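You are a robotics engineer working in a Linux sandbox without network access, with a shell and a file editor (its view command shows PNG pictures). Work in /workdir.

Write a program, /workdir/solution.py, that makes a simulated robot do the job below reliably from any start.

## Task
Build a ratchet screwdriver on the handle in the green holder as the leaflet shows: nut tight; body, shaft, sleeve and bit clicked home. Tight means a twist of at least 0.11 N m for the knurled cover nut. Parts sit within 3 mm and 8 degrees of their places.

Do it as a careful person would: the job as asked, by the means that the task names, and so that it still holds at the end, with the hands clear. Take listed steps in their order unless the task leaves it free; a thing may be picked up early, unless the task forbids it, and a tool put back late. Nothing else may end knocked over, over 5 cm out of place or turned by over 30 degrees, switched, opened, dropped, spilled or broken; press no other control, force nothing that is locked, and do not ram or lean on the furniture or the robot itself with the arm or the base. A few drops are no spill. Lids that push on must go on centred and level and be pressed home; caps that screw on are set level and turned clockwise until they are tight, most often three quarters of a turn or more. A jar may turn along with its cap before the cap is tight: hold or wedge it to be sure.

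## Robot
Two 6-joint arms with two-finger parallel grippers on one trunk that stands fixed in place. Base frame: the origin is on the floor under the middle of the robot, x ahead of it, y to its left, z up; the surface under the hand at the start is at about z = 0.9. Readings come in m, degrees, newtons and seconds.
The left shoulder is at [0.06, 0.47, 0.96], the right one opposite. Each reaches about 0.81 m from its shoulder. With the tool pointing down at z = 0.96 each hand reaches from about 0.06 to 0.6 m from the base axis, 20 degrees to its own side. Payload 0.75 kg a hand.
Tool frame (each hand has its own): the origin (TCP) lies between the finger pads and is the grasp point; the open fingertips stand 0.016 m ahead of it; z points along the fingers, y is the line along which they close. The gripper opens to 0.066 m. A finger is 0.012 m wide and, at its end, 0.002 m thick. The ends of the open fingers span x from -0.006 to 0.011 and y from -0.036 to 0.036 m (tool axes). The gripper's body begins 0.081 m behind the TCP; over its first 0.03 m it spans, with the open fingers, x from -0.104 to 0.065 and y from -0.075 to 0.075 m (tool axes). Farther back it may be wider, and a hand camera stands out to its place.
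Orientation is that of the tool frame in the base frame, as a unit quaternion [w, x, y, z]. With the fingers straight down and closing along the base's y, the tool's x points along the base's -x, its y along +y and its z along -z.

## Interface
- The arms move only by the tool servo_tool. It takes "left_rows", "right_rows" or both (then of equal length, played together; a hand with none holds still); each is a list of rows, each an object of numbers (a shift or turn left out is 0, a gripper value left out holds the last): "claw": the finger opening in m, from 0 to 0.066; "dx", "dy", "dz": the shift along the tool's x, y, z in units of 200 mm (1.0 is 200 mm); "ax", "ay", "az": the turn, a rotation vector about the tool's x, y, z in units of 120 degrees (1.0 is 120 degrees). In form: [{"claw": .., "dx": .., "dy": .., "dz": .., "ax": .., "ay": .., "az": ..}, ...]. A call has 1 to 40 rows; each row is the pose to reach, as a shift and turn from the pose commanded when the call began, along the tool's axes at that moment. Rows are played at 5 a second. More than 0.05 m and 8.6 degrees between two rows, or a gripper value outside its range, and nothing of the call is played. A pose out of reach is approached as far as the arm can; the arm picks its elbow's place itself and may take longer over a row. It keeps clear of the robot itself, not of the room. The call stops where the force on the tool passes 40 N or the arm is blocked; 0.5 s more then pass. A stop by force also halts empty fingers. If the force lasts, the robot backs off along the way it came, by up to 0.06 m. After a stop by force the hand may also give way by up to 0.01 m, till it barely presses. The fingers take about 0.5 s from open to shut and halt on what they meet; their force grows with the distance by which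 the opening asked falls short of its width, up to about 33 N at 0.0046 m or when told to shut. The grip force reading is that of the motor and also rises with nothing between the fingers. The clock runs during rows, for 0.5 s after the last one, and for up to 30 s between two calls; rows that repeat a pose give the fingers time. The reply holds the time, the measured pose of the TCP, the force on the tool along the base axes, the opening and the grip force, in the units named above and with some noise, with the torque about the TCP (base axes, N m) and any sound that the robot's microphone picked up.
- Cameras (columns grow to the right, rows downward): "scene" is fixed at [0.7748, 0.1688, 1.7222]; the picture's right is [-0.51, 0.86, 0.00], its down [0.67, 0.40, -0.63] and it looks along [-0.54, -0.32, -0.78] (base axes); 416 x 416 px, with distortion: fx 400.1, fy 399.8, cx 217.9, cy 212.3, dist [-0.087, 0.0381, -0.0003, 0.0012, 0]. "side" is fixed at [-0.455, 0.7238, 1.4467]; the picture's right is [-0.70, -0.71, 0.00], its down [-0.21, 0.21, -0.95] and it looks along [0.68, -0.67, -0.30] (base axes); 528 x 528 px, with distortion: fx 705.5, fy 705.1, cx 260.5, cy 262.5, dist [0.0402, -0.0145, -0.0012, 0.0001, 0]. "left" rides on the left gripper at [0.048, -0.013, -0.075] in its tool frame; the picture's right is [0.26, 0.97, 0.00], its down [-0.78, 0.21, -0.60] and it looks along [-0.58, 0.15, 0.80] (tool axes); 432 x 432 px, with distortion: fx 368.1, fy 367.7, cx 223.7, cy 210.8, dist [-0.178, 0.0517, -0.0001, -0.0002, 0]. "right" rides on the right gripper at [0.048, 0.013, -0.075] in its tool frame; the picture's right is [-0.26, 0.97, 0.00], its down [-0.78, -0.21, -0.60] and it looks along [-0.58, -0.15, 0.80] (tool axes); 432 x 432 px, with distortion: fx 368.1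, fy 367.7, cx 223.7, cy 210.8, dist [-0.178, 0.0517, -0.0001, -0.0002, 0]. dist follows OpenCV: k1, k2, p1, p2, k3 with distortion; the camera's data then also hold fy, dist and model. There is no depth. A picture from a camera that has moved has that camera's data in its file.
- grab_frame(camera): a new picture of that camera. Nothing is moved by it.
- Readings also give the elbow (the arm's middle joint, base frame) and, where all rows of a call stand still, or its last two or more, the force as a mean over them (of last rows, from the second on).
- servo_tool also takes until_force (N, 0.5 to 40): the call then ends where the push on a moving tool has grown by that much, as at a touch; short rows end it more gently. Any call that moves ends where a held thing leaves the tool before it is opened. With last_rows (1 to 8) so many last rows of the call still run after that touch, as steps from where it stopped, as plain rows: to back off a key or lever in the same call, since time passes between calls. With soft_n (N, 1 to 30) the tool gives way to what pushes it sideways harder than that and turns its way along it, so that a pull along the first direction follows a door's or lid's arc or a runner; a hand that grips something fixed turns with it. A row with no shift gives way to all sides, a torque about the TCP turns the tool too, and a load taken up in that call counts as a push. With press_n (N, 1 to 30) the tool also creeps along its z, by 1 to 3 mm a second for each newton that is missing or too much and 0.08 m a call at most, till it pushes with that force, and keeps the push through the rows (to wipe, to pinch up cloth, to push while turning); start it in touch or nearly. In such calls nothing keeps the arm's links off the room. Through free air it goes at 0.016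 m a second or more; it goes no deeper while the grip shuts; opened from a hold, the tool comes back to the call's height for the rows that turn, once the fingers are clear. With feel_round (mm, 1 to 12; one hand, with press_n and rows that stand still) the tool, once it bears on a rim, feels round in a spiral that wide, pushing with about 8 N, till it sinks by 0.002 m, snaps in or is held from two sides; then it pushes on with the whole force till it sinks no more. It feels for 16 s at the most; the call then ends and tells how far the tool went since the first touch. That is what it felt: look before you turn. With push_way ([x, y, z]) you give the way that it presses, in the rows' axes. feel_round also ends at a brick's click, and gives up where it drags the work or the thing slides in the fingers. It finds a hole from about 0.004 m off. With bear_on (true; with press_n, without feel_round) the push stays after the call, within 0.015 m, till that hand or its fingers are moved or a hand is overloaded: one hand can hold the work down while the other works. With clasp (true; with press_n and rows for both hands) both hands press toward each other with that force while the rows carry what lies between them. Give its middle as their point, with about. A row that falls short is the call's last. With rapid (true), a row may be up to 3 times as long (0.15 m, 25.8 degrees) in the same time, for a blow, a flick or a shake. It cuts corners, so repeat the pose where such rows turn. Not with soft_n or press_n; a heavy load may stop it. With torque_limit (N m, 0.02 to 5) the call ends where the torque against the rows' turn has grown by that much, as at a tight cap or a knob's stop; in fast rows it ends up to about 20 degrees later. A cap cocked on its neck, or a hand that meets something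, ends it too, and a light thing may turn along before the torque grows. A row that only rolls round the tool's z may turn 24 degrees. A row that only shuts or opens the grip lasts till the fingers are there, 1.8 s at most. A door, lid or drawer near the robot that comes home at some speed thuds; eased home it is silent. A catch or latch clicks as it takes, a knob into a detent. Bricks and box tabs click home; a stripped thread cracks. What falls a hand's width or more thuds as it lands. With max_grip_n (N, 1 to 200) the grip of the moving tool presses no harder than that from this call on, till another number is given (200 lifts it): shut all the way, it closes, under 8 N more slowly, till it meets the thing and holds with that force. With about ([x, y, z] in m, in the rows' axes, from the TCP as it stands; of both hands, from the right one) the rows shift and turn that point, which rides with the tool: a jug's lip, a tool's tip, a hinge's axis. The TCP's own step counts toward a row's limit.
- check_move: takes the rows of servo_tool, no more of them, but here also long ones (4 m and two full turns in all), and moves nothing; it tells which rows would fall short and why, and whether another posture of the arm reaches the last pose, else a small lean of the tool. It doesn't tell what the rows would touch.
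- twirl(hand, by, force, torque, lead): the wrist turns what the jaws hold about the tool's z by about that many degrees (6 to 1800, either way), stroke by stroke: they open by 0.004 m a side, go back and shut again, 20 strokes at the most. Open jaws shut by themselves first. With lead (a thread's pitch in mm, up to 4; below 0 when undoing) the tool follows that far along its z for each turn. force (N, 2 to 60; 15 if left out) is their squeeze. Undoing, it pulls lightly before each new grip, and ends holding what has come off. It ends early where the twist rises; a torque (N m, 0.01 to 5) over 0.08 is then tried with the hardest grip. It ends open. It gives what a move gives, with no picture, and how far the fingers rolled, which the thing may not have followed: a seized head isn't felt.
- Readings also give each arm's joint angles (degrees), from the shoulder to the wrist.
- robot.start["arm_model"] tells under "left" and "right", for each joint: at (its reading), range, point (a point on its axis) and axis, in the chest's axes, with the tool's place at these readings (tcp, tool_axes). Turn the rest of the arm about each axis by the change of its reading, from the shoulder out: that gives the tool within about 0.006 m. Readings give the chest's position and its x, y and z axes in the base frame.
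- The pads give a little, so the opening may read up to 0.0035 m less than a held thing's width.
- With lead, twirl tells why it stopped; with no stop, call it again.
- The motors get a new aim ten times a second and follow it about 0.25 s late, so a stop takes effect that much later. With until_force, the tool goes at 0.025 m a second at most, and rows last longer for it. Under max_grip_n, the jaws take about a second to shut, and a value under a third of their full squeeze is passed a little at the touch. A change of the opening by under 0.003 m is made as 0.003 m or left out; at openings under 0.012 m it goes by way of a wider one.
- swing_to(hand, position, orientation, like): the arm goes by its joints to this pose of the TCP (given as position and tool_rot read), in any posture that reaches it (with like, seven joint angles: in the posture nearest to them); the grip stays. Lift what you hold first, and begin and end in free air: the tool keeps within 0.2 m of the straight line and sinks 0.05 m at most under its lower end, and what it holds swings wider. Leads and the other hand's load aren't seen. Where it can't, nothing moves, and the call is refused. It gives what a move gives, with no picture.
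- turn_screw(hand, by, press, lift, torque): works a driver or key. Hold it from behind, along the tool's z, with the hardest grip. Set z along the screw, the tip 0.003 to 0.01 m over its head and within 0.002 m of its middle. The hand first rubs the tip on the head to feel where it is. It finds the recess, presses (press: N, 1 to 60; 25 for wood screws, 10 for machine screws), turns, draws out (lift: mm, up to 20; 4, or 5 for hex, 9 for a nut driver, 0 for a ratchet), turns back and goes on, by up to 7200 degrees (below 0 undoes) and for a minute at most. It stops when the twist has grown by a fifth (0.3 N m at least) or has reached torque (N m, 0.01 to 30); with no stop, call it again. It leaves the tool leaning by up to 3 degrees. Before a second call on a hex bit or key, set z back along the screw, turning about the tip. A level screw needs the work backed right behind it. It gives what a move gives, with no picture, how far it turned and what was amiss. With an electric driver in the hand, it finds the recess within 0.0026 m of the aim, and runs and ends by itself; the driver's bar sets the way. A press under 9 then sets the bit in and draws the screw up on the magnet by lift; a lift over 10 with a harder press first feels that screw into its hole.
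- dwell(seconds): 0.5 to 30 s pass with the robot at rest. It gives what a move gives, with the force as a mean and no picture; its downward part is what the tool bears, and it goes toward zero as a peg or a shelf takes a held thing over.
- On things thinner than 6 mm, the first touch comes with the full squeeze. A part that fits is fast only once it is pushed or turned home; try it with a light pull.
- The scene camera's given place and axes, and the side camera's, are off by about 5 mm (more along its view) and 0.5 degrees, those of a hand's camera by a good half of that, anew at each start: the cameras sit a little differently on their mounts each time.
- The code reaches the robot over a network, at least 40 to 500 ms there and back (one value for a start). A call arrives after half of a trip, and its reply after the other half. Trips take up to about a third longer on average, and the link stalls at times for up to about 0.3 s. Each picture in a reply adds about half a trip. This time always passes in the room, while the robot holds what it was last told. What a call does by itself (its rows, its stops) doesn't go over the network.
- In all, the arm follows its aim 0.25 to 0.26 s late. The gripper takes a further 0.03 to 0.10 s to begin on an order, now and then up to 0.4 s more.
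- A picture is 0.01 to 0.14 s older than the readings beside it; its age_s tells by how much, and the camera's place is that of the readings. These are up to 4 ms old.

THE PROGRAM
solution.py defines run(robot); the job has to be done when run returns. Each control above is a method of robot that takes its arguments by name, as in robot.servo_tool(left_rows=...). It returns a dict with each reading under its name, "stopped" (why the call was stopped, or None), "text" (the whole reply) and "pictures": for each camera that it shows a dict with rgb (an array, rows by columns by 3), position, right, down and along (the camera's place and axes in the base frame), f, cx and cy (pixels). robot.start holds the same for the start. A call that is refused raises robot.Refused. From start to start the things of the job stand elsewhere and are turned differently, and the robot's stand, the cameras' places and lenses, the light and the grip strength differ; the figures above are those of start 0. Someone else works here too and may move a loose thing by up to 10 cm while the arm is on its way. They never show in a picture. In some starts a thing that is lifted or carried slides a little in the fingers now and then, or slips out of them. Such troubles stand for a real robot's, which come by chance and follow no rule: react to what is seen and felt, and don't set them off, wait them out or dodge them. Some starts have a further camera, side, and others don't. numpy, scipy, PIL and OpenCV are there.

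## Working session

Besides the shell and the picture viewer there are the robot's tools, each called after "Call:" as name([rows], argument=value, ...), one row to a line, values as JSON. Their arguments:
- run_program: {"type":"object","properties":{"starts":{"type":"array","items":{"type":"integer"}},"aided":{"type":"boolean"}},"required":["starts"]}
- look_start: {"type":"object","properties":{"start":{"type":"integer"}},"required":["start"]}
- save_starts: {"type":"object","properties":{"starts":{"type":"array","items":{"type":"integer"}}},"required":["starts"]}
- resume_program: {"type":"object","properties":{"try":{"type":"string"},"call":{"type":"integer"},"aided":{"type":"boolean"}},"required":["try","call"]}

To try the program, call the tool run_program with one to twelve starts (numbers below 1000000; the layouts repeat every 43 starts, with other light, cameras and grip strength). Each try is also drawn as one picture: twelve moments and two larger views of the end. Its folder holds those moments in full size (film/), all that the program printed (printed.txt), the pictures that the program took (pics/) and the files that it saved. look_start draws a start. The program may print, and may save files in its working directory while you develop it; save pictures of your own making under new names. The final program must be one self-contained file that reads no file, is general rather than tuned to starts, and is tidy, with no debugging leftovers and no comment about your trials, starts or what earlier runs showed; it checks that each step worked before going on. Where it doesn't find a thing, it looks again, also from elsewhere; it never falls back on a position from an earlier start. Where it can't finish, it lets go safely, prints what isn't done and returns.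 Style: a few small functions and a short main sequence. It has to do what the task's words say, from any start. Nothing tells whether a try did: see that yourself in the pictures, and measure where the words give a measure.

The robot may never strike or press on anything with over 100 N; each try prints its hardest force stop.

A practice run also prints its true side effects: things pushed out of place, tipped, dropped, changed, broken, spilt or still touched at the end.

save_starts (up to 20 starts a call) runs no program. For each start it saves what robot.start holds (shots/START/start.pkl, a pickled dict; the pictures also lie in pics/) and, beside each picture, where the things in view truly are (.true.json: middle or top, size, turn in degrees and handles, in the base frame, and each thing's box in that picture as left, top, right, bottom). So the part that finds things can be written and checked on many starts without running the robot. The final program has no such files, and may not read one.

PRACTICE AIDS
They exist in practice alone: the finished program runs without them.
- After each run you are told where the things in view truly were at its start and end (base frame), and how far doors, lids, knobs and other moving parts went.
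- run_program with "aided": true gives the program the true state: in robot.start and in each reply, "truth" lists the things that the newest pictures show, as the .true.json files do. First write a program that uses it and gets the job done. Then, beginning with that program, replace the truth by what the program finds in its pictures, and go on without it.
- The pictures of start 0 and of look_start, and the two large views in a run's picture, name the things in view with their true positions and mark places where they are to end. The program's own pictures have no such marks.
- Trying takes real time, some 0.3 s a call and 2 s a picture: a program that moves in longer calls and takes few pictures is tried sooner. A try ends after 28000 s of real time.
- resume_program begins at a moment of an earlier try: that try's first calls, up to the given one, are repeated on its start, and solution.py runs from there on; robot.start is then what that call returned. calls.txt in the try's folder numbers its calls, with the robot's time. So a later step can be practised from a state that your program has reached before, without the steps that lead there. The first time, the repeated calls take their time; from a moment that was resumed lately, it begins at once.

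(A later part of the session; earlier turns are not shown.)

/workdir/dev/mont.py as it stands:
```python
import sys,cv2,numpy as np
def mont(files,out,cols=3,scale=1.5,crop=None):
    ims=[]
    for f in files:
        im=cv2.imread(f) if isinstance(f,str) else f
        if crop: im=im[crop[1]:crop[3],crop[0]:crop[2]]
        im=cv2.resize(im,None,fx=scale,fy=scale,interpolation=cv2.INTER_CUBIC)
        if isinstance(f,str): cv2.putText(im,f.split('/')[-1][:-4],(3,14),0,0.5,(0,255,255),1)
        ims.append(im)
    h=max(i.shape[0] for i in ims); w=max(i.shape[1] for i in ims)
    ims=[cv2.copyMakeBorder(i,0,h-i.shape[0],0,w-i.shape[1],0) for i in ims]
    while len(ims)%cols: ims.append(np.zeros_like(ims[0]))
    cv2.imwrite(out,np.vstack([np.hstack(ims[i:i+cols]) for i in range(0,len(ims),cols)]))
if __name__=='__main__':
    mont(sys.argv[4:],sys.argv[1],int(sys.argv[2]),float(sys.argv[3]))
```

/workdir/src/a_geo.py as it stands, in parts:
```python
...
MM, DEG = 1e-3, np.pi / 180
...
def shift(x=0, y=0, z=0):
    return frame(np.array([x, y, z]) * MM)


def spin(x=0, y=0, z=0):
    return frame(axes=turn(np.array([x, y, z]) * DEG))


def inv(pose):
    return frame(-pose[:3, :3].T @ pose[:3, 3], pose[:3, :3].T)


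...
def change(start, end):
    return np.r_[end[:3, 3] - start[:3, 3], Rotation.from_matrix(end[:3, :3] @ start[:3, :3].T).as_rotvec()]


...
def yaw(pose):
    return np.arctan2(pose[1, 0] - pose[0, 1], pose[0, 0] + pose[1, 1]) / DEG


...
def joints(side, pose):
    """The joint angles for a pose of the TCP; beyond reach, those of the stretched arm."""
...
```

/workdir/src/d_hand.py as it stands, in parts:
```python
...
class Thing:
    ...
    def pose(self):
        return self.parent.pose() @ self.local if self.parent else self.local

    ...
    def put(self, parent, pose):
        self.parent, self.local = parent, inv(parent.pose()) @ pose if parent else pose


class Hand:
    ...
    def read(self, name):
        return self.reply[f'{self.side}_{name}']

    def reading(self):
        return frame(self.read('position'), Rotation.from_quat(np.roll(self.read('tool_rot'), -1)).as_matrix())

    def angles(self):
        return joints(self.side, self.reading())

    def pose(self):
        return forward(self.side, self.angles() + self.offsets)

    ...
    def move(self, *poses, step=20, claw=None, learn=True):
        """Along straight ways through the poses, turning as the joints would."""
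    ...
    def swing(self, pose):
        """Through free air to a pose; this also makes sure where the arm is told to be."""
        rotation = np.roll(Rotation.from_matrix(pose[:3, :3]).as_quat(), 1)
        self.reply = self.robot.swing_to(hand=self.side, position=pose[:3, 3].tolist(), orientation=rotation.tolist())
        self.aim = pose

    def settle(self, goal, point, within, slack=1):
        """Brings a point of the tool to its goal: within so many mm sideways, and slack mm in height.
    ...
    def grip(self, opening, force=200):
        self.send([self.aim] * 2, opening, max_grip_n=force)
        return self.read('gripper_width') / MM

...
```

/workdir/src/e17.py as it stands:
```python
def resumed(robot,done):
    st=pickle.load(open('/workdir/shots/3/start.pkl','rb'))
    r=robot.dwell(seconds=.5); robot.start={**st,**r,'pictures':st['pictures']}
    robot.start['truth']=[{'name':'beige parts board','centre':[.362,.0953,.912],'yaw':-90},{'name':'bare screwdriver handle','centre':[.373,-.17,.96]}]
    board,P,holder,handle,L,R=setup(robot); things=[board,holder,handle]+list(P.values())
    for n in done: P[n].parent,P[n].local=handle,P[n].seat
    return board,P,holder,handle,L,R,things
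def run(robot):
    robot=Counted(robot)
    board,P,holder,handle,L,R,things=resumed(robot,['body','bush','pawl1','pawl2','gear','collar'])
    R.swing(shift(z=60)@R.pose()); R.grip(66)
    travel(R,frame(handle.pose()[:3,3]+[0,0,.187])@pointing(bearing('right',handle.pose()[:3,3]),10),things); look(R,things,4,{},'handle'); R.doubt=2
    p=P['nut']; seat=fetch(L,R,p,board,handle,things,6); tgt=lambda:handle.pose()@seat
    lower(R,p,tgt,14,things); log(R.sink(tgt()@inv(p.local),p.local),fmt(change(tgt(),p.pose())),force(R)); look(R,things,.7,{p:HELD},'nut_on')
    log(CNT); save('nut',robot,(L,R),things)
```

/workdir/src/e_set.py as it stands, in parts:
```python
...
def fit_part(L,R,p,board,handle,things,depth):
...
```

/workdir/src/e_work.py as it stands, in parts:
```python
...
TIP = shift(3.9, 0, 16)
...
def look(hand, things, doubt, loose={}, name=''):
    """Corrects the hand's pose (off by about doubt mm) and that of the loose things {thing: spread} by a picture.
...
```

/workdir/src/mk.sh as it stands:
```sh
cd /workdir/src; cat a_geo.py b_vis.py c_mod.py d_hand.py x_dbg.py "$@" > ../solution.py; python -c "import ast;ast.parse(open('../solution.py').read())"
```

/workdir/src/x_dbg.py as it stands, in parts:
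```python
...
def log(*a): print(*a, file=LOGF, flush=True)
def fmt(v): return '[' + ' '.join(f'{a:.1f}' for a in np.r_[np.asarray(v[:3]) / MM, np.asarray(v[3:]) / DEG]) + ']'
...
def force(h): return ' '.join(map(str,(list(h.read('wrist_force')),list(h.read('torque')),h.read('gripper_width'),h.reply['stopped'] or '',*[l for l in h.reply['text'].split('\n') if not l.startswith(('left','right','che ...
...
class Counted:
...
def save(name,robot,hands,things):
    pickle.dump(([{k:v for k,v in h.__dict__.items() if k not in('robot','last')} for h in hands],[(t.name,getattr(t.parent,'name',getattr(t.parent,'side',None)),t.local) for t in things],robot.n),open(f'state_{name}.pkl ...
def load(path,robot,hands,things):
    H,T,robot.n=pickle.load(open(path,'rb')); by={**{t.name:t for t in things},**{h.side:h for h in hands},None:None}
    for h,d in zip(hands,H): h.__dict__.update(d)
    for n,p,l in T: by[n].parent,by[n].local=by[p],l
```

View /workdir/v/a.png

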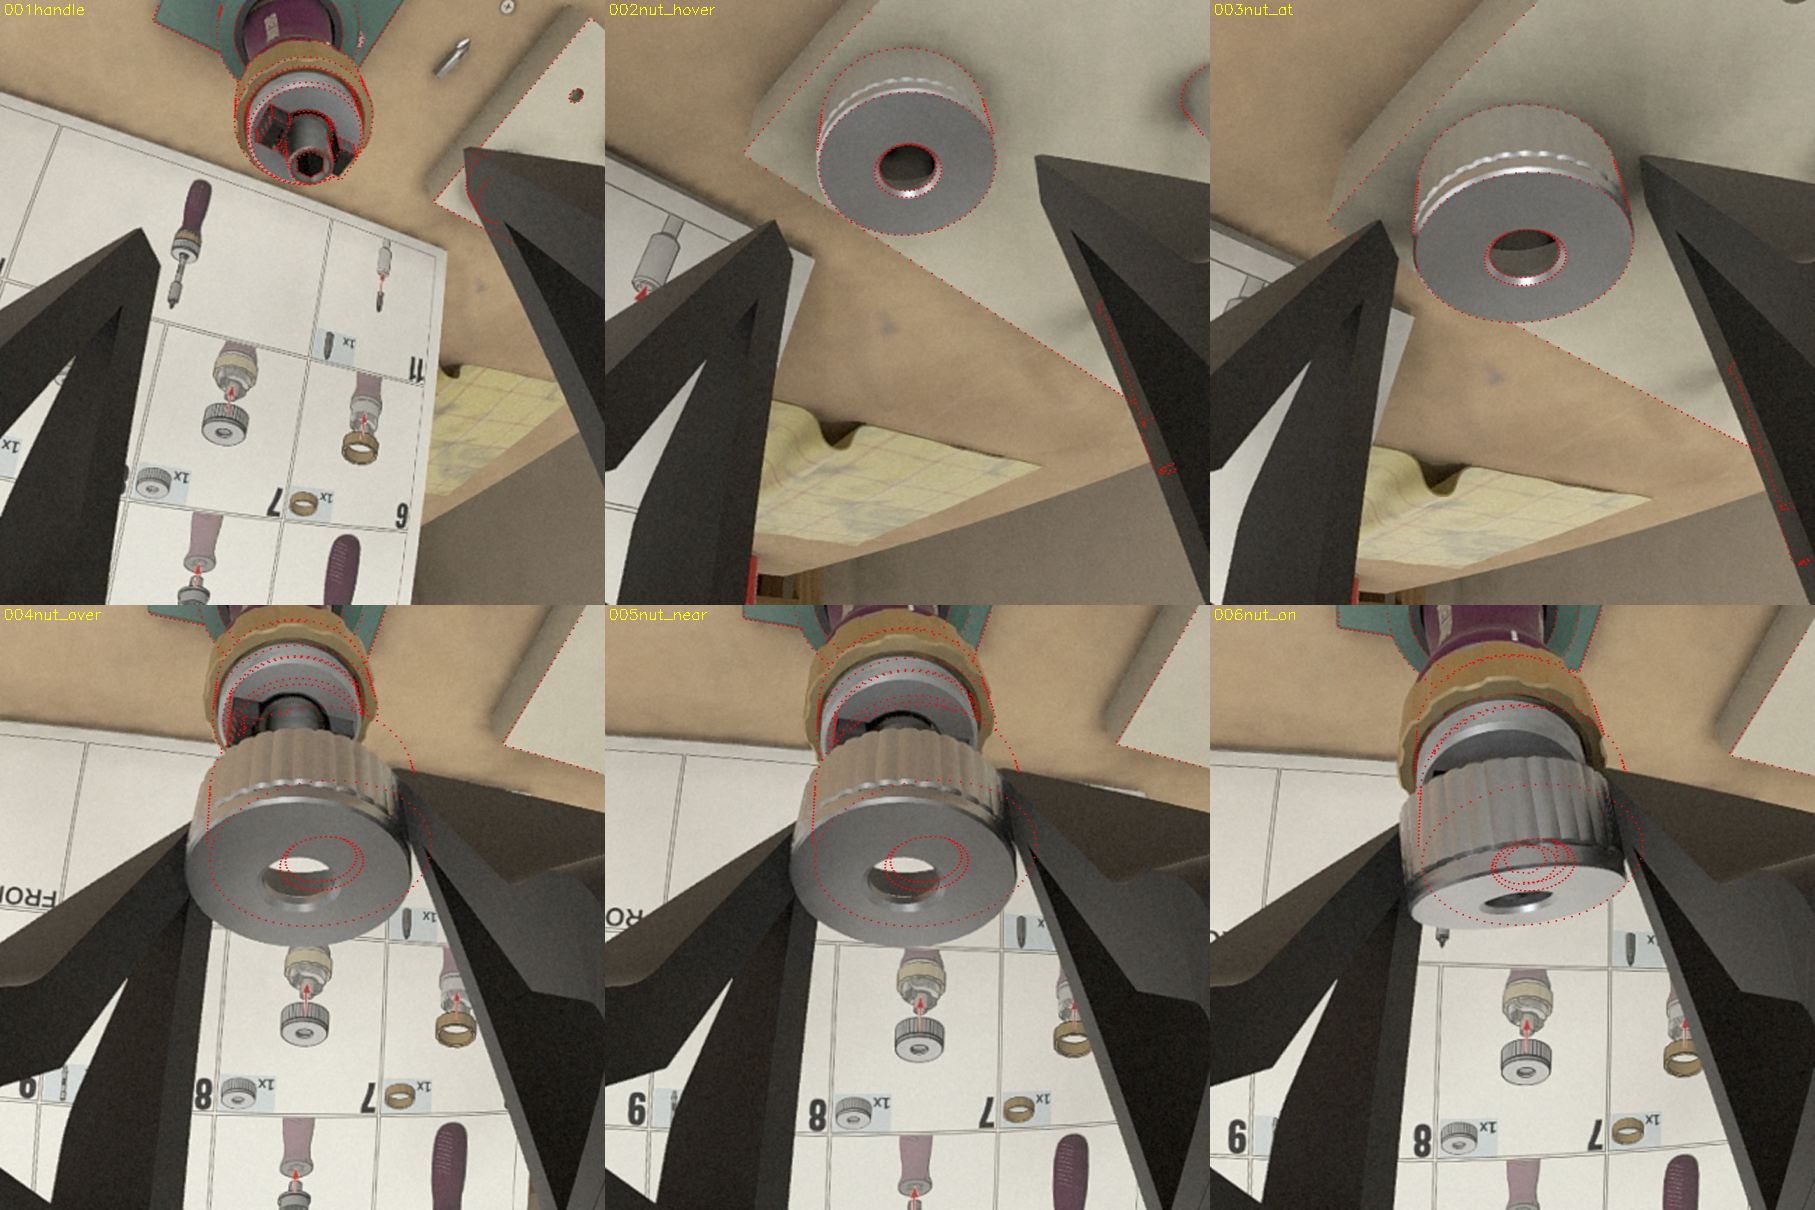

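```bash
cd /workdir/src; python - <<'E'
s=open('e17.py').read()
s=s.replace("robot.start={**st,**r,'pictures':st['pictures']}","robot.start={**st,**r,'pictures':st['pictures'],'left_gripper_width':.066,'right_gripper_width':.066}")
s=s.replace("    for n in done:","    L.reply=R.reply=r\n    for n in done:")
open('e17.py','w').write(s)
E
sh mk.sh e_work.py e_set.py e17.py
```

```text
(no output)
```

Call:
resume_program(try="015_start3", call=312, aided=true)

```text
start 3: the program ran to its end; ended at 627 s after 29 calls; force stops 0; side effects: rs nut is still touched; picture: runs/023_start3/film.png
truly, at the start (base frame, m): small bronze bush middle [0.332, 0.205, 0.931], turned -90.0 degrees; steel pawl middle [0.332, 0.16, 0.929], turned -90.0 degrees; steel pawl middle [0.332, 0.115, 0.929], turned -90.0 degrees; ratchet gear middle [0.392, 0.136, 0.932], turned -90.0 degrees; fluted selector collar middle [0.392, 0.038, 0.932], turned -90.0 degrees; rod magnet middle [0.332, 0.07, 0.928], turned -90.0 degrees; ratchet body middle [0.392, 0.196, 0.927], turned -90.0 degrees; knurled cover nut middle [0.392, -0.02, 0.934], turned -90.0 degrees; screwdriver shaft middle [0.392, 0.086, 0.95], turned -90.0 degrees; bit holder sleeve middle [0.332, 0.025, 0.94], turned -90.0 degrees; new cross-head bit middle [0.356, -0.079, 0.903], turned -97.0 degrees; bare screwdriver handle middle [0.373, -0.17, 0.962], turned -90.0 degrees; beige parts board middle [0.362, 0.095, 0.912], turned -90.0 degrees; screwdriver leaflet middle [0.571, -0.199, 1.033], turned -86.0 degrees
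truly, at the end (base frame, m): steel pawl middle [0.375, -0.158, 1.033], turned 91.0 degrees; steel pawl middle [0.375, -0.178, 1.033], turned 89.0 degrees; ratchet gear middle [0.376, -0.167, 1.038], turned -89.0 degrees; fluted selector collar middle [0.375, -0.167, 1.026], turned -93.0 degrees; rod magnet middle [0.332, 0.07, 0.928], turned -90.0 degrees; ratchet body middle [0.375, -0.168, 1.017], turned -90.0 degrees; knurled cover nut middle [0.376, -0.167, 1.046], turned -120.0 degrees; screwdriver shaft middle [0.392, 0.085, 0.95], turned -90.0 degrees; bit holder sleeve middle [0.332, 0.025, 0.94], turned -90.0 degrees; new cross-head bit middle [0.356, -0.079, 0.903], turned -97.0 degrees; bare screwdriver handle middle [0.373, -0.17, 0.962], turned -90.0 degrees; screwdriver leaflet middle [0.571, -0.199, 1.033], turned -86.0 degrees; beige parts board middle [0.362, 0.095, 0.912], turned -90.0 degrees; deep nineteen millimetre socket middle [0.374, -0.581, 0.938], turned -99.0 degrees; deep twenty-four millimetre socket middle [0.449, -0.581, 0.938], turned -79.0 degrees
```

```bash
cd /workdir; head -40 runs/023_start3/log.txt | cut -c1-250; tail -1 runs/023_start3/calls.txt;  python dev/mont.py v/a.png 3 0.7 runs/023_start3/00[456]*.jpg
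```

```text
   look 1 handle [-0.4 -4.2 0.1 1.5 1.8 1.4] all 0.56 H [0.0 0.0 0.0 0.0 0.0 0.0] TRUE [0.373, -0.17] y-90 t2 z[0.907, 1.016]
nut direct 9 [53. 32. 66.  2. 67. -8.] [46.  6. 84. -4. 77. 16.]
   look 2 nut_hover [-2.7 2.1 1.2 -0.2 0.3 -0.1] all 0.72 nut:0.69/181 [0.1 0.1 -0.1 -0.0 0.2 0.0] H [0.0 0.1 0.0 -0.8 0.6 0.5] TRUE [0.392, -0.02] y-90 t0 z[0.925, 0.943]
   look 3 nut_at [-0.5 0.4 -0.1 -0.0 -0.0 0.0] all 0.71 nut:0.72/195 [-0.1 -0.0 0.0 0.0 0.0 -0.0] H [0.0 0.1 0.0 -0.8 0.6 0.5] TRUE [0.392, -0.02] y-90 t0 z[0.925, 0.943]
  grip 37.7
   look 4 nut_over [2.6 -1.3 -1.7 0.1 -0.3 0.1] all 0.60 nut:0.70/180 [0.1 -0.1 -0.3 0.0 -0.0 -0.0] H [0.0 0.1 0.0 -0.8 0.6 0.5] TRUE [0.377, -0.168] y-119 t1 z[1.059, 1.078]
   look 5 nut_near [0.2 0.0 -0.0 -0.0 0.0 0.1] all 0.59 nut:0.70/180 [0.0 -0.0 -0.0 -0.0 -0.0 0.1] H [0.0 0.2 0.0 -1.0 0.7 0.3] TRUE [0.374, -0.167] y-120 t1 z[1.052, 1.071]
  entered [0.4 0.5 -2.5 -0.5 0.7 -0.6] [0.9, 1.5, 0.3] [0.02, 0.04, 0.0] 0.0377 
5.16440918467187 [1.5 -0.1 5.2 0.9 -1.3 -0.0] [-0.2, -1.0, 8.8] [0.1, 0.01, 0.05] 0.0377 
   look 6 nut_on [0.1 0.3 0.0 -0.1 -0.0 0.1] all 0.62 nut:0.74/180 [0.1 -0.0 -0.2 0.1 2.4 -0.6] H [0.0 0.2 0.0 -1.1 0.7 0.3] TRUE [0.376, -0.167] y-120 t2 z[1.037, 1.056]
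[0, 1, 5]
SAVED nut call 29
341 626.9 s grab_frame
```

```bash
cd /workdir/src; python - <<'E'
s=open('e17.py').read()
open('e_res.py','w').write(s[:s.index('def run')])
E
cat > e18.py <<'E'
def show(R,tag):
    r=R.robot.grab_frame(camera='right')
    log(tag,(R.angles()/DEG).round(1),force(R),[(t['name'][-6:],t['centre'],t['yaw'],t['tilt']) for t in r['truth'] if 'cover' in t['name'] or 'bare' in t['name'] or 'body' in t['name']])
def run(robot):
    robot=Counted(robot)
    board,P,holder,handle,L,R,things=resumed(robot,[])
    load('/workdir/runs/023_start3/state_nut.pkl',robot,(L,R),things); robot.n=342
    p=P['nut']; grasp=inv(p.local)
    axis=lambda:handle.pose()@shift(z=107+22)
    h0=yaw(inv(axis())@p.pose())
    R.grip(48); z=0; p.put(handle,axis())
    for k in range(7):
        g=lambda a:axis()@shift(z=z)@spin(z=h0+a)@grasp
        R.move(*[g(a) for a in (-30,0,30,60)][(k==0):],step=30)
        look(R,things,.7,{p:[.3,.3,2,.7,.7,.1]},'nut_regrip'); z=(inv(axis())@p.pose())[2,3]/MM
        R.settle(g(60),TIP,.7,1.5); R.grip(0,22); show(R,'gripped')
        for a in (30,0,-30,-60):
            z-=.15
            R.move(g(a+15),g(a),step=20,learn=False); show(R,a)
        R.grip(48)
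E
sh mk.sh e_work.py e_set.py e_res.py e18.py
```

```text
(no output)
```

Call:
resume_program(try="023_start3", call=341, aided=true)

```text
start 3: the program ran to its end; ended at 779 s after 101 calls; force stops 0; side effects: none; picture: runs/024_start3/film.png
truly, at the start (base frame, m): small bronze bush middle [0.332, 0.205, 0.931], turned -90.0 degrees; steel pawl middle [0.332, 0.16, 0.929], turned -90.0 degrees; steel pawl middle [0.332, 0.115, 0.929], turned -90.0 degrees; ratchet gear middle [0.392, 0.136, 0.932], turned -90.0 degrees; fluted selector collar middle [0.392, 0.038, 0.932], turned -90.0 degrees; rod magnet middle [0.332, 0.07, 0.928], turned -90.0 degrees; ratchet body middle [0.392, 0.196, 0.927], turned -90.0 degrees; knurled cover nut middle [0.392, -0.02, 0.934], turned -90.0 degrees; screwdriver shaft middle [0.392, 0.086, 0.95], turned -90.0 degrees; bit holder sleeve middle [0.332, 0.025, 0.94], turned -90.0 degrees; new cross-head bit middle [0.356, -0.079, 0.903], turned -97.0 degrees; bare screwdriver handle middle [0.373, -0.17, 0.962], turned -90.0 degrees; beige parts board middle [0.362, 0.095, 0.912], turned -90.0 degrees; screwdriver leaflet middle [0.571, -0.199, 1.033], turned -86.0 degrees
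truly, at the end (base frame, m): steel pawl middle [0.375, -0.16, 1.033], turned 87.0 degrees; steel pawl middle [0.374, -0.18, 1.033], turned 87.0 degrees; ratchet gear middle [0.375, -0.17, 1.038], turned -91.0 degrees; fluted selector collar middle [0.374, -0.17, 1.026], turned -96.0 degrees; rod magnet middle [0.332, 0.07, 0.928], turned -90.0 degrees; ratchet body middle [0.374, -0.17, 1.017], turned -93.0 degrees; knurled cover nut middle [0.374, -0.17, 1.043], turned 122.0 degrees; screwdriver shaft middle [0.392, 0.085, 0.95], turned -90.0 degrees; bit holder sleeve middle [0.332, 0.025, 0.94], turned -90.0 degrees; new cross-head bit middle [0.356, -0.079, 0.903], turned -97.0 degrees; bare screwdriver handle middle [0.373, -0.17, 0.962], turned -93.0 degrees; screwdriver leaflet middle [0.571, -0.199, 1.033], turned -86.0 degrees; beige parts board middle [0.362, 0.095, 0.912], turned -90.0 degrees; deep nineteen millimetre socket middle [0.374, -0.581, 0.938], turned -99.0 degrees; deep twenty-four millimetre socket middle [0.449, -0.581, 0.938], turned -79.0 degrees
```

```bash
cd /workdir; head -60 runs/024_start3/log.txt | cut -c1-270
```

```text
   look 1 nut_regrip [-1.4 0.8 -0.6 -0.2 0.4 0.0] all 0.63 nut:0.67/196 [0.3 0.1 -0.3 -0.4 0.1 0.0] H [-0.1 0.2 0.0 -1.1 1.1 0.3] TRUE [0.375, -0.167] y-120 t2 z[1.037, 1.056]
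gripped [ 39.1   8.3  80.7  10.7  81.1 -50.9] [1.9, 1.7, 3.0] [-0.1, 0.13, -0.01] 0.0379  [('t body', [0.374, -0.168, 1.017], -90.0, 2), ('er nut', [0.375, -0.168, 1.047], -120.0, 2), ('handle', [0.373, -0.17, 0.962], -90.0, 2)]
30 [ 42.5   4.6  85.7   3.3  74.  -17.6] [0.1, 0.6, 1.2] [-0.08, 0.09, 0.06] 0.0379  [('t body', [0.375, -0.169, 1.017], -91.0, 2), ('er nut', [0.375, -0.168, 1.046], -150.0, 2), ('handle', [0.373, -0.17, 0.962], -91.0, 2)]
0 [47.4  4.3 86.1 -7.4 73.6 18.4] [-2.8, -2.3, -1.6] [0.09, -0.04, 0.03] 0.0379  [('t body', [0.374, -0.169, 1.017], -91.0, 2), ('er nut', [0.375, -0.168, 1.046], -180.0, 2), ('handle', [0.373, -0.17, 0.962], -91.0, 2)]
-30 [ 51.2   7.7  81.9 -15.7  79.9  52.7] [-1.3, -1.4, 0.7] [0.08, -0.01, 0.09] 0.0379  [('t body', [0.375, -0.169, 1.017], -91.0, 2), ('er nut', [0.376, -0.168, 1.046], 150.0, 2), ('handle', [0.373, -0.17, 0.962], -91.0, 2)]
-60 [ 53.2  13.7  73.8 -19.8  90.7  82.9] [-1.0, 1.1, 6.5] [-0.36, 0.29, -0.09] 0.0379  [('t body', [0.375, -0.169, 1.017], -92.0, 2), ('er nut', [0.376, -0.168, 1.046], 120.0, 2), ('handle', [0.373, -0.17, 0.962], -91.0, 2)]
   look 2 nut_regrip [-0.1 -0.0 0.1 -0.1 0.1 0.0] all 0.64 nut:0.67/196 [0.0 -0.0 -0.6 0.4 0.1 -0.0] H [-0.2 0.1 0.0 -1.1 0.9 0.3] TRUE [0.375, -0.168] y120 t2 z[1.036, 1.056]
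gripped [ 39.    8.5  80.9  11.   81.  -51.1] [1.1, 1.7, 1.1] [0.01, -0.03, 0.01] 0.0381  [('t body', [0.375, -0.169, 1.017], -91.0, 2), ('er nut', [0.376, -0.169, 1.046], 119.0, 2), ('handle', [0.373, -0.17, 0.962], -91.0, 2)]
30 [ 42.4   4.1  86.8   3.5  73.  -18.1] [-2.0, -2.3, -5.3] [0.15, -0.12, -0.01] 0.0381  [('t body', [0.374, -0.17, 1.017], -93.0, 1), ('er nut', [0.374, -0.17, 1.046], 90.0, 1), ('handle', [0.373, -0.17, 0.962], -93.0, 1)]
0 [47.   4.2 86.6 -6.9 73.1 18.1] [0.5, 0.3, 0.0] [-0.19, 0.16, 0.0] 0.0381  [('t body', [0.374, -0.17, 1.017], -93.0, 1), ('er nut', [0.374, -0.17, 1.046], 60.0, 1), ('handle', [0.373, -0.17, 0.962], -93.0, 1)]
-30 [ 51.1   7.5  82.5 -15.6  79.3  52.5] [1.1, 0.5, 1.3] [-0.22, 0.11, -0.06] 0.0381  [('t body', [0.374, -0.169, 1.017], -93.0, 1), ('er nut', [0.374, -0.169, 1.046], 29.0, 1), ('handle', [0.373, -0.17, 0.962], -93.0, 1)]
-60 [ 52.8  13.4  74.6 -19.2  90.   82.5] [-0.7, -2.2, 0.6] [-0.15, 0.17, -0.01] 0.0381  [('t body', [0.374, -0.169, 1.017], -93.0, 1), ('er nut', [0.375, -0.169, 1.046], -1.0, 1), ('handle', [0.373, -0.17, 0.962], -92.0, 1)]
   look 3 nut_regrip [0.1 0.3 0.4 -0.1 0.0 -0.0] all 0.68 nut:0.68/195 [-0.2 -0.2 0.2 0.0 -0.2 0.0] H [-0.1 -0.0 0.0 -0.9 0.9 0.3] TRUE [0.375, -0.169] y0 t1 z[1.036, 1.055]
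gripped [ 38.9   8.3  81.3  11.2  81.  -51.4] [1.9, 0.6, 0.6] [-0.01, 0.02, 0.03] 0.0382  [('t body', [0.374, -0.169, 1.017], -93.0, 1), ('er nut', [0.374, -0.169, 1.046], 0.0, 1), ('handle', [0.373, -0.17, 0.962], -92.0, 1)]
30 [ 42.3   3.9  87.    3.8  72.9 -18.3] [1.3, 1.6, 2.7] [-0.17, 0.22, 0.03] 0.0382  [('t body', [0.373, -0.17, 1.017], -93.0, 1), ('er nut', [0.374, -0.17, 1.045], -30.0, 0), ('handle', [0.373, -0.17, 0.962], -93.0, 1)]
0 [47.4  3.7 87.5 -7.2 72.2 18.5] [-1.7, 0.0, -1.0] [0.16, -0.14, 0.05] 0.0382  [('t body', [0.373, -0.169, 1.017], -93.0, 1), ('er nut', [0.374, -0.169, 1.045], -60.0, 1), ('handle', [0.373, -0.17, 0.962], -93.0, 1)]
-30 [ 51.1   6.8  83.5 -15.3  78.3  52.5] [-1.9, -2.2, 0.0] [0.19, -0.1, 0.04] 0.0382  [('t body', [0.374, -0.169, 1.017], -93.0, 1), ('er nut', [0.374, -0.169, 1.045], -90.0, 1), ('handle', [0.373, -0.17, 0.962], -93.0, 1)]
-60 [ 53.   12.7  75.6 -19.3  88.9  82.7] [-0.2, 1.6, 0.4] [-0.16, 0.14, -0.04] 0.0382  [('t body', [0.374, -0.169, 1.017], -93.0, 1), ('er nut', [0.374, -0.169, 1.045], -120.0, 1), ('handle', [0.373, -0.17, 0.962], -93.0, 1)]
   look 4 nut_regrip [0.4 -0.1 -0.2 0.1 -0.0 -0.0] all 0.66 nut:0.66/194 [-0.0 0.2 -0.8 -0.0 -0.2 -0.0] H [-0.2 -0.1 0.0 -0.6 0.7 0.3] TRUE [0.374, -0.169] y-120 t1 z[1.036, 1.054]
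gripped [ 38.8   7.3  82.7  11.4  79.4 -51.7] [0.6, 0.0, 0.6] [-0.04, 0.13, 0.03] 0.0381  [('t body', [0.374, -0.169, 1.017], -93.0, 1), ('er nut', [0.374, -0.169, 1.045], -120.0, 1), ('handle', [0.373, -0.17, 0.962], -93.0, 1)]
30 [ 42.5   3.7  87.4   3.4  72.5 -18. ] [-1.0, -0.3, -3.3] [0.05, -0.06, -0.03] 0.0381  [('t body', [0.374, -0.169, 1.017], -93.0, 1), ('er nut', [0.374, -0.169, 1.045], -150.0, 1), ('handle', [0.373, -0.17, 0.962], -93.0, 1)]
0 [47.3  3.8 87.3 -7.3 72.4 18.5] [0.1, -0.3, -0.3] [0.09, 0.01, 0.03] 0.0381  [('t body', [0.374, -0.169, 1.017], -93.0, 1), ('er nut', [0.375, -0.169, 1.045], 180.0, 1), ('handle', [0.373, -0.17, 0.962], -92.0, 1)]
-30 [ 51.3   6.9  83.5 -15.8  78.3  52.7] [-1.4, -1.7, -0.2] [0.02, -0.16, 0.02] 0.0381  [('t body', [0.374, -0.169, 1.017], -92.0, 1), ('er nut', [0.375, -0.169, 1.045], 150.0, 1), ('handle', [0.373, -0.17, 0.962], -92.0, 1)]
-60 [ 53.1  12.5  75.9 -19.5  88.8  82.9] [-2.5, -3.5, -0.1] [-0.02, -0.1, 0.06] 0.0381  [('t body', [0.374, -0.17, 1.017], -93.0, 1), ('er nut', [0.375, -0.17, 1.045], 120.0, 1), ('handle', [0.373, -0.17, 0.962], -93.0, 1)]
   look 5 nut_regrip [-0.2 -0.1 0.2 -0.1 0.0 0.1] all 0.66 nut:0.68/194 [0.1 0.0 -0.5 -0.1 0.2 -0.0] H [-0.3 -0.1 0.0 -0.7 0.7 0.3] TRUE [0.374, -0.17] y120 t1 z[1.035, 1.054]
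gripped [ 38.9   7.8  82.1  11.1  80.1 -51.7] [-1.3, -0.2, 0.5] [0.11, -0.07, -0.03] 0.0381  [('t body', [0.374, -0.17, 1.017], -93.0, 1), ('er nut', [0.375, -0.17, 1.045], 120.0, 1), ('handle', [0.373, -0.17, 0.962], -93.0, 1)]
30 [ 42.2   3.3  88.2   3.8  71.9 -18.3] [-1.1, -0.5, -1.3] [0.18, -0.14, 0.0] 0.0381  [('t body', [0.373, -0.171, 1.017], -93.0, 1), ('er nut', [0.374, -0.171, 1.044], 90.0, 1), ('handle', [0.373, -0.17, 0.962], -92.0, 1)]
0 [47.   3.2 88.3 -6.9 71.5 18.3] [-0.8, -0.3, -2.2] [0.2, -0.15, 0.06] 0.0381  [('t body', [0.374, -0.17, 1.017], -93.0, 1), ('er nut', [0.374, -0.171, 1.044], 60.0, 1), ('handle', [0.373, -0.17, 0.962], -93.0, 1)]
-30 [ 51.    6.3  84.4 -15.4  77.7  52.8] [-2.8, -2.4, -2.3] [0.13, -0.07, 0.08] 0.0381  [('t body', [0.374, -0.17, 1.017], -93.0, 1), ('er nut', [0.374, -0.171, 1.044], 30.0, 1), ('handle', [0.373, -0.17, 0.962], -93.0, 1)]
-60 [ 52.9  12.3  76.3 -19.2  88.4  82.8] [-3.6, -4.9, -4.3] [0.04, -0.1, 0.09] 0.0381  [('t body', [0.374, -0.17, 1.017], -93.0, 1), ('er nut', [0.374, -0.17, 1.044], 0.0, 1), ('handle', [0.373, -0.17, 0.962], -93.0, 1)]
   look 6 nut_regrip [0.2 0.0 -0.1 0.1 0.0 -0.0] all 0.66 nut:0.66/188 [-0.0 -0.1 -0.3 0.1 -0.2 0.0] H [-0.4 -0.1 0.0 -0.3 0.7 0.3] TRUE [0.374, -0.17] y1 t0 z[1.035, 1.053]
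gripped [ 38.7   7.1  83.2  11.6  79.3 -52.1] [-1.9, -0.6, -0.4] [0.03, 0.03, 0.04] 0.0382  [('t body', [0.373, -0.17, 1.017], -93.0, 0), ('er nut', [0.373, -0.17, 1.044], 1.0, 0), ('handle', [0.373, -0.17, 0.962], -93.0, 0)]
30 [ 42.4   3.3  88.1   3.7  71.7 -18.2] [1.3, 1.3, 3.6] [-0.03, 0.04, 0.03] 0.0382  [('t body', [0.373, -0.17, 1.017], -93.0, 0), ('er nut', [0.373, -0.17, 1.044], -29.0, 0), ('handle', [0.373, -0.17, 0.962], -93.0, 0)]
0 [47.1  3.  88.6 -6.8 71.2 18.2] [0.3, 1.0, 0.3] [0.06, -0.03, 0.01] 0.0382  [('t body', [0.373, -0.17, 1.017], -94.0, 0), ('er nut', [0.373, -0.17, 1.044], -59.0, 0), ('handle', [0.373, -0.17, 0.962], -93.0, 0)]
-30 [ 51.2   6.1  84.7 -15.6  77.2  52.9] [-1.5, -0.8, -2.2] [0.08, -0.07, 0.01] 0.0382  [('t body', [0.373, -0.17, 1.017], -93.0, 0), ('er nut', [0.374, -0.17, 1.044], -89.0, 0), ('handle', [0.373, -0.17, 0.962], -93.0, 0)]
-60 [ 52.9  12.4  76.1 -19.1  88.4  83. ] [0.8, 1.5, 2.1] [-0.16, 0.14, -0.05] 0.0382  [('t body', [0.374, -0.17, 1.017], -93.0, 1), ('er nut', [0.374, -0.17, 1.044], -119.0, 1), ('handle', [0.373, -0.17, 0.962], -93.0, 1)]
   look 7 nut_regrip [-0.0 0.3 -0.2 -0.1 -0.0 0.0] all 0.67 nut:0.69/183 [0.0 0.0 -0.7 -0.1 0.3 -0.0] H [-0.5 -0.0 0.0 -0.1 0.5 0.3] TRUE [0.374, -0.17] y-119 t1 z[1.034, 1.053]
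gripped [ 38.5   7.   83.6  11.7  78.7 -52.2] [-1.2, -0.1, -0.1] [0.11, -0.03, -0.03] 0.0381  [('t body', [0.374, -0.17, 1.017], -93.0, 1), ('er nut', [0.374, -0.17, 1.044], -119.0, 1), ('handle', [0.373, -0.17, 0.962], -93.0, 1)]
30 [ 42.2   3.6  88.    3.7  72.1 -18.2] [2.1, 1.9, 2.3] [-0.12, 0.2, 0.03] 0.0381  [('t body', [0.374, -0.17, 1.017], -93.0, 1), ('er nut', [0.374, -0.17, 1.043], -149.0, 1), ('handle', [0.373, -0.17, 0.962], -93.0, 1)]
0 [46.9  3.3 88.3 -6.7 71.5 18.1] [-0.4, -1.4, -0.6] [0.2, -0.18, 0.05] 0.0381  [('t body', [0.374, -0.17, 1.017], -93.0, 1), ('er nut', [0.374, -0.17, 1.043], -178.0, 1), ('handle', [0.373, -0.17, 0.962], -93.0, 1)]
-30 [ 50.9   6.6  84.2 -15.   77.8  52.6] [-0.9, -1.1, 0.2] [-0.12, 0.09, -0.01] 0.0381  [('t body', [0.374, -0.17, 1.017], -93.0, 1), ('er nut', [0.375, -0.17, 1.043], 152.0, 1), ('handle', [0.373, -0.17, 0.962], -93.0, 1)]
-60 [ 52.9  12.5  76.3 -19.1  88.4  83.1] [-1.2, -0.1, -0.4] [-0.24, 0.17, -0.05] 0.0381  [('t body', [0.374, -0.17, 1.017], -93.0, 1), ('er nut', [0.375, -0.17, 1.043], 122.0, 1), ('handle', [0.373, -0.17, 0.962], -93.0, 1)]
```

```bash
cd /workdir/src; cat > e19.py <<'E'
def show(R,tag,pic):
    r=R.robot.grab_frame(camera='right') if pic else {'truth':[]}
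    log(tag,((joints('right',R.aim)-R.angles()+R.sag)/DEG).round(2),'tz %.3f'%(R.read('torque')@R.reading()[:3,2]),force(R),[(t['name'][-6:],t['centre'],t['yaw'],t['tilt']) for t in r['truth'] if 'cover' in t['name'] or 'bare' in t['name']])
def run(robot):
    robot=Counted(robot)
    board,P,holder,handle,L,R,things=resumed(robot,[])
    rep=R.reply
    load('/workdir/runs/023_start3/state_nut.pkl',robot,(L,R),things); robot.n=443
    p=P['nut']; grasp=inv(p.local); h0=yaw(inv(handle.pose())@p.pose())
    R.reply=rep; R.swing(shift(z=10)@R.reading())
    axis=lambda:handle.pose()@shift(z=107+22)
    z=-3; p.put(handle,axis()@shift(z=z))
    for k in range(9):
        g=lambda a:axis()@shift(z=z)@spin(z=h0+a)@grasp
        R.move(*[g(a) for a in (-30,0,30,60)],step=30)
        look(R,things,.7,{p:[.3,.3,2,.7,.7,.1]},'nut_regrip'); z=(inv(axis())@p.pose())[2,3]/MM; log('z',z)
        R.settle(g(60),TIP,.7,1.5); R.grip(0,22); 
        for a in (30,0,-30,-60):
            z-=.15
            R.move(g(a+15),g(a),step=20,learn=False); show(R,a,a==-60)
            lag=(joints('right',R.aim)-R.angles()+R.sag)[5]/DEG
            if lag>1: 
                show(R,'tight',True); break
        R.grip(48)
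        if lag>1: break
    look(R,things,.7,{p:[.3,.3,2,.7,.7,.1]},'nut_end'); log(fmt(change(handle.pose()@shift(z=107),p.pose()))); save('tight',robot,(L,R),things)
E
sh mk.sh e_work.py e_set.py e_res.py e19.py; tail -1 ../runs/024_start3/calls.txt
```

```text
442 779.3 s servo_tool
```

Call:
resume_program(try="024_start3", call=442, aided=true)

```text
start 3: the program ran to its end; ended at 844 s after 34 calls; force stops 0; side effects: none; picture: runs/025_start3/film.png
truly, at the start (base frame, m): small bronze bush middle [0.332, 0.205, 0.931], turned -90.0 degrees; steel pawl middle [0.332, 0.16, 0.929], turned -90.0 degrees; steel pawl middle [0.332, 0.115, 0.929], turned -90.0 degrees; ratchet gear middle [0.392, 0.136, 0.932], turned -90.0 degrees; fluted selector collar middle [0.392, 0.038, 0.932], turned -90.0 degrees; rod magnet middle [0.332, 0.07, 0.928], turned -90.0 degrees; ratchet body middle [0.392, 0.196, 0.927], turned -90.0 degrees; knurled cover nut middle [0.392, -0.02, 0.934], turned -90.0 degrees; screwdriver shaft middle [0.392, 0.086, 0.95], turned -90.0 degrees; bit holder sleeve middle [0.332, 0.025, 0.94], turned -90.0 degrees; new cross-head bit middle [0.356, -0.079, 0.903], turned -97.0 degrees; bare screwdriver handle middle [0.373, -0.17, 0.962], turned -90.0 degrees; beige parts board middle [0.362, 0.095, 0.912], turned -90.0 degrees; screwdriver leaflet middle [0.571, -0.199, 1.033], turned -86.0 degrees
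truly, at the end (base frame, m): ratchet gear middle [0.372, -0.17, 1.038], turned -93.0 degrees; fluted selector collar middle [0.373, -0.17, 1.026], turned -97.0 degrees; rod magnet middle [0.332, 0.07, 0.928], turned -90.0 degrees; ratchet body middle [0.373, -0.17, 1.017], turned -94.0 degrees; knurled cover nut middle [0.373, -0.17, 1.042], turned -124.0 degrees; screwdriver shaft middle [0.392, 0.085, 0.95], turned -90.0 degrees; bit holder sleeve middle [0.332, 0.025, 0.94], turned -90.0 degrees; new cross-head bit middle [0.356, -0.079, 0.903], turned -97.0 degrees; bare screwdriver handle middle [0.373, -0.17, 0.962], turned -94.0 degrees; screwdriver leaflet middle [0.571, -0.199, 1.033], turned -86.0 degrees; beige parts board middle [0.362, 0.095, 0.912], turned -90.0 degrees; deep nineteen millimetre socket middle [0.374, -0.581, 0.938], turned -99.0 degrees; deep twenty-four millimetre socket middle [0.449, -0.581, 0.938], turned -79.0 degrees
```

```bash
cd /workdir; head -70 runs/025_start3/log.txt | cut -c1-230
```

```text
   look 1 nut_regrip [-1.4 0.5 0.0 -0.4 0.3 0.0] all 0.47 nut:0.19/187 [0.5 -0.0 1.0 0.3 1.2 0.0] H [-0.1 0.2 0.0 -1.1 1.1 0.3] TRUE [0.374, -0.17] y122 t1 z[1.034, 1.052]
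z -1.9876613712557223
30 [ 0.03  0.22 -0.12 -0.04  0.04  0.05] tz 0.014 [-0.6, -1.2, -0.2] [0.15, -0.01, 0.01] 0.0379  []
0 [ 0.14  0.05  0.1  -0.2  -0.11  0.13] tz -0.045 [2.0, 2.1, 2.9] [-0.05, 0.13, 0.05] 0.0379  []
-30 [ 0.2   0.06  0.07 -0.21 -0.13  0.32] tz -0.023 [-0.7, -2.0, -0.4] [0.18, -0.07, 0.09] 0.0379  []
-60 [ 0.01  0.23 -0.28  0.21  0.07  0.02] tz -0.022 [-1.7, -3.6, -0.1] [0.02, -0.11, 0.05] 0.0379  [('er nut', [0.373, -0.168, 1.043], 2.0, 1), ('handle', [0.373, -0.17, 0.962], -92.0, 1)]
   look 2 nut_regrip [0.1 0.4 -0.3 0.0 0.1 -0.1] all 0.55 nut:0.24/182 [-0.1 -0.2 0.1 -0.1 1.0 -0.0] H [-0.2 0.3 0.0 -1.1 0.2 0.3] TRUE [0.373, -0.168] y2 t1 z[1.033, 1.052]
z -1.9340332446260433
30 [ 0.02  0.12 -0.18  0.02 -0.05 -0.22] tz 0.004 [-0.1, -1.5, -0.6] [0.11, -0.11, -0.01] 0.0382  []
0 [-0.01 -0.12  0.07 -0.11 -0.25  0.  ] tz 0.005 [1.5, 1.9, 2.2] [-0.11, 0.22, -0.01] 0.0382  []
-30 [-0.08  0.1  -0.29 -0.06  0.03 -0.  ] tz -0.036 [-1.2, -1.4, -0.1] [0.0, -0.09, 0.04] 0.0382  []
-60 [-0.06 -0.19  0.14 -0.21 -0.38  0.46] tz -0.124 [0.4, 0.5, 1.0] [-0.19, 0.06, 0.06] 0.0381  [('er nut', [0.373, -0.169, 1.042], -116.0, 1), ('handle', [0.373, -0.17, 0.962], -94.0, 1)]
   look 3 nut_regrip [-0.0 -0.0 0.1 0.0 0.1 0.1] all 0.55 nut:0.23/184 [-0.2 -0.1 0.2 -0.4 -0.1 0.0] H [-0.2 0.2 0.0 -0.9 -0.1 0.3] TRUE [0.373, -0.169] y-116 t1 z[1.033, 1.051]
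z -1.7201627906806571
30 [-0.19  0.14 -0.09  0.31  0.11  0.92] tz -0.239 [-0.3, -0.3, -3.5] [0.17, -0.14, 0.25] 0.0377  []
0 [-0.04  0.13 -0.13  0.1   0.24  0.61] tz -0.168 [1.3, 0.1, -0.9] [-0.07, 0.03, 0.16] 0.0381  []
-30 [ 0.08  0.03 -0.01 -0.12  0.06  1.19] tz -0.227 [3.2, 1.6, 1.5] [-0.14, 0.09, 0.19] 0.0382  []
tight [ 0.08  0.03 -0.01 -0.12  0.06  1.19] tz -0.227 [3.2, 1.6, 1.5] [-0.14, 0.09, 0.19] 0.0382  [('er nut', [0.373, -0.17, 1.042], -125.0, 0), ('handle', [0.373, -0.17, 0.962], -95.0, 0)]
   look 4 nut_end [1.8 -0.3 0.8 0.0 -0.2 0.0] all 0.31 nut:0.21/192 [-0.4 -0.2 0.8 0.2 0.1 0.0] H [-0.1 0.1 0.0 -0.5 -0.2 0.3] TRUE [0.373, -0.17] y-124 t0 z[1.033, 1.051]
[-0.1 -0.4 21.1 -0.1 2.2 -0.0]
SAVED tight call 476
```

```bash
cd /workdir/src; cat > e20.py <<'E'
def run(robot):
    robot=Counted(robot)
    board,P,holder,handle,L,R,things=resumed(robot,[])
    rep=R.reply
    load('/workdir/runs/025_start3/state_tight.pkl',robot,(L,R),things); robot.n=477
    L.reply=R.reply=rep
    P['nut'].parent,P['nut'].local=handle,shift(z=107+18); handle.local=shift(z=8)@spin(z=-4)
    R.move(shift(z=25)@R.pose()); look(R,things,2,{P['gear']:[.2,.2,.2,.3,.3,5]},'gear_top'); log(yaw(P['gear'].pose()))
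    for n,depth in (('shaft',3),('magnet',4),('sleeve',3)):
        fit_part(L,R,P[n],board,handle,things,depth); save(n,robot,(L,R),things)
E
sh mk.sh e_work.py e_set.py e_res.py e20.py
```

```text
(no output)
```

Call:
resume_program(try="025_start3", call=476, aided=true)

```text
start 3: the program ran to its end; ended at 1054 s after 124 calls; force stops 0; side effects: none; picture: runs/026_start3/film.png
truly, at the start (base frame, m): small bronze bush middle [0.332, 0.205, 0.931], turned -90.0 degrees; steel pawl middle [0.332, 0.16, 0.929], turned -90.0 degrees; steel pawl middle [0.332, 0.115, 0.929], turned -90.0 degrees; ratchet gear middle [0.392, 0.136, 0.932], turned -90.0 degrees; fluted selector collar middle [0.392, 0.038, 0.932], turned -90.0 degrees; rod magnet middle [0.332, 0.07, 0.928], turned -90.0 degrees; ratchet body middle [0.392, 0.196, 0.927], turned -90.0 degrees; knurled cover nut middle [0.392, -0.02, 0.934], turned -90.0 degrees; screwdriver shaft middle [0.392, 0.086, 0.95], turned -90.0 degrees; bit holder sleeve middle [0.332, 0.025, 0.94], turned -90.0 degrees; new cross-head bit middle [0.356, -0.079, 0.903], turned -97.0 degrees; bare screwdriver handle middle [0.373, -0.17, 0.962], turned -90.0 degrees; beige parts board middle [0.362, 0.095, 0.912], turned -90.0 degrees; screwdriver leaflet middle [0.571, -0.199, 1.033], turned -86.0 degrees
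truly, at the end (base frame, m): ratchet gear middle [0.373, -0.17, 1.038], turned -93.0 degrees; fluted selector collar middle [0.373, -0.17, 1.026], turned -94.0 degrees; rod magnet middle [0.373, -0.17, 1.113], turned -87.0 degrees; ratchet body middle [0.373, -0.17, 1.017], turned -91.0 degrees; knurled cover nut middle [0.373, -0.17, 1.042], turned -121.0 degrees; screwdriver shaft middle [0.373, -0.17, 1.078], turned -93.0 degrees; bit holder sleeve middle [0.373, -0.17, 1.118], turned -94.0 degrees; new cross-head bit middle [0.356, -0.079, 0.903], turned -97.0 degrees; bare screwdriver handle middle [0.373, -0.17, 0.962], turned -91.0 degrees; screwdriver leaflet middle [0.571, -0.199, 1.033], turned -86.0 degrees; beige parts board middle [0.362, 0.095, 0.912], turned -90.0 degrees
```

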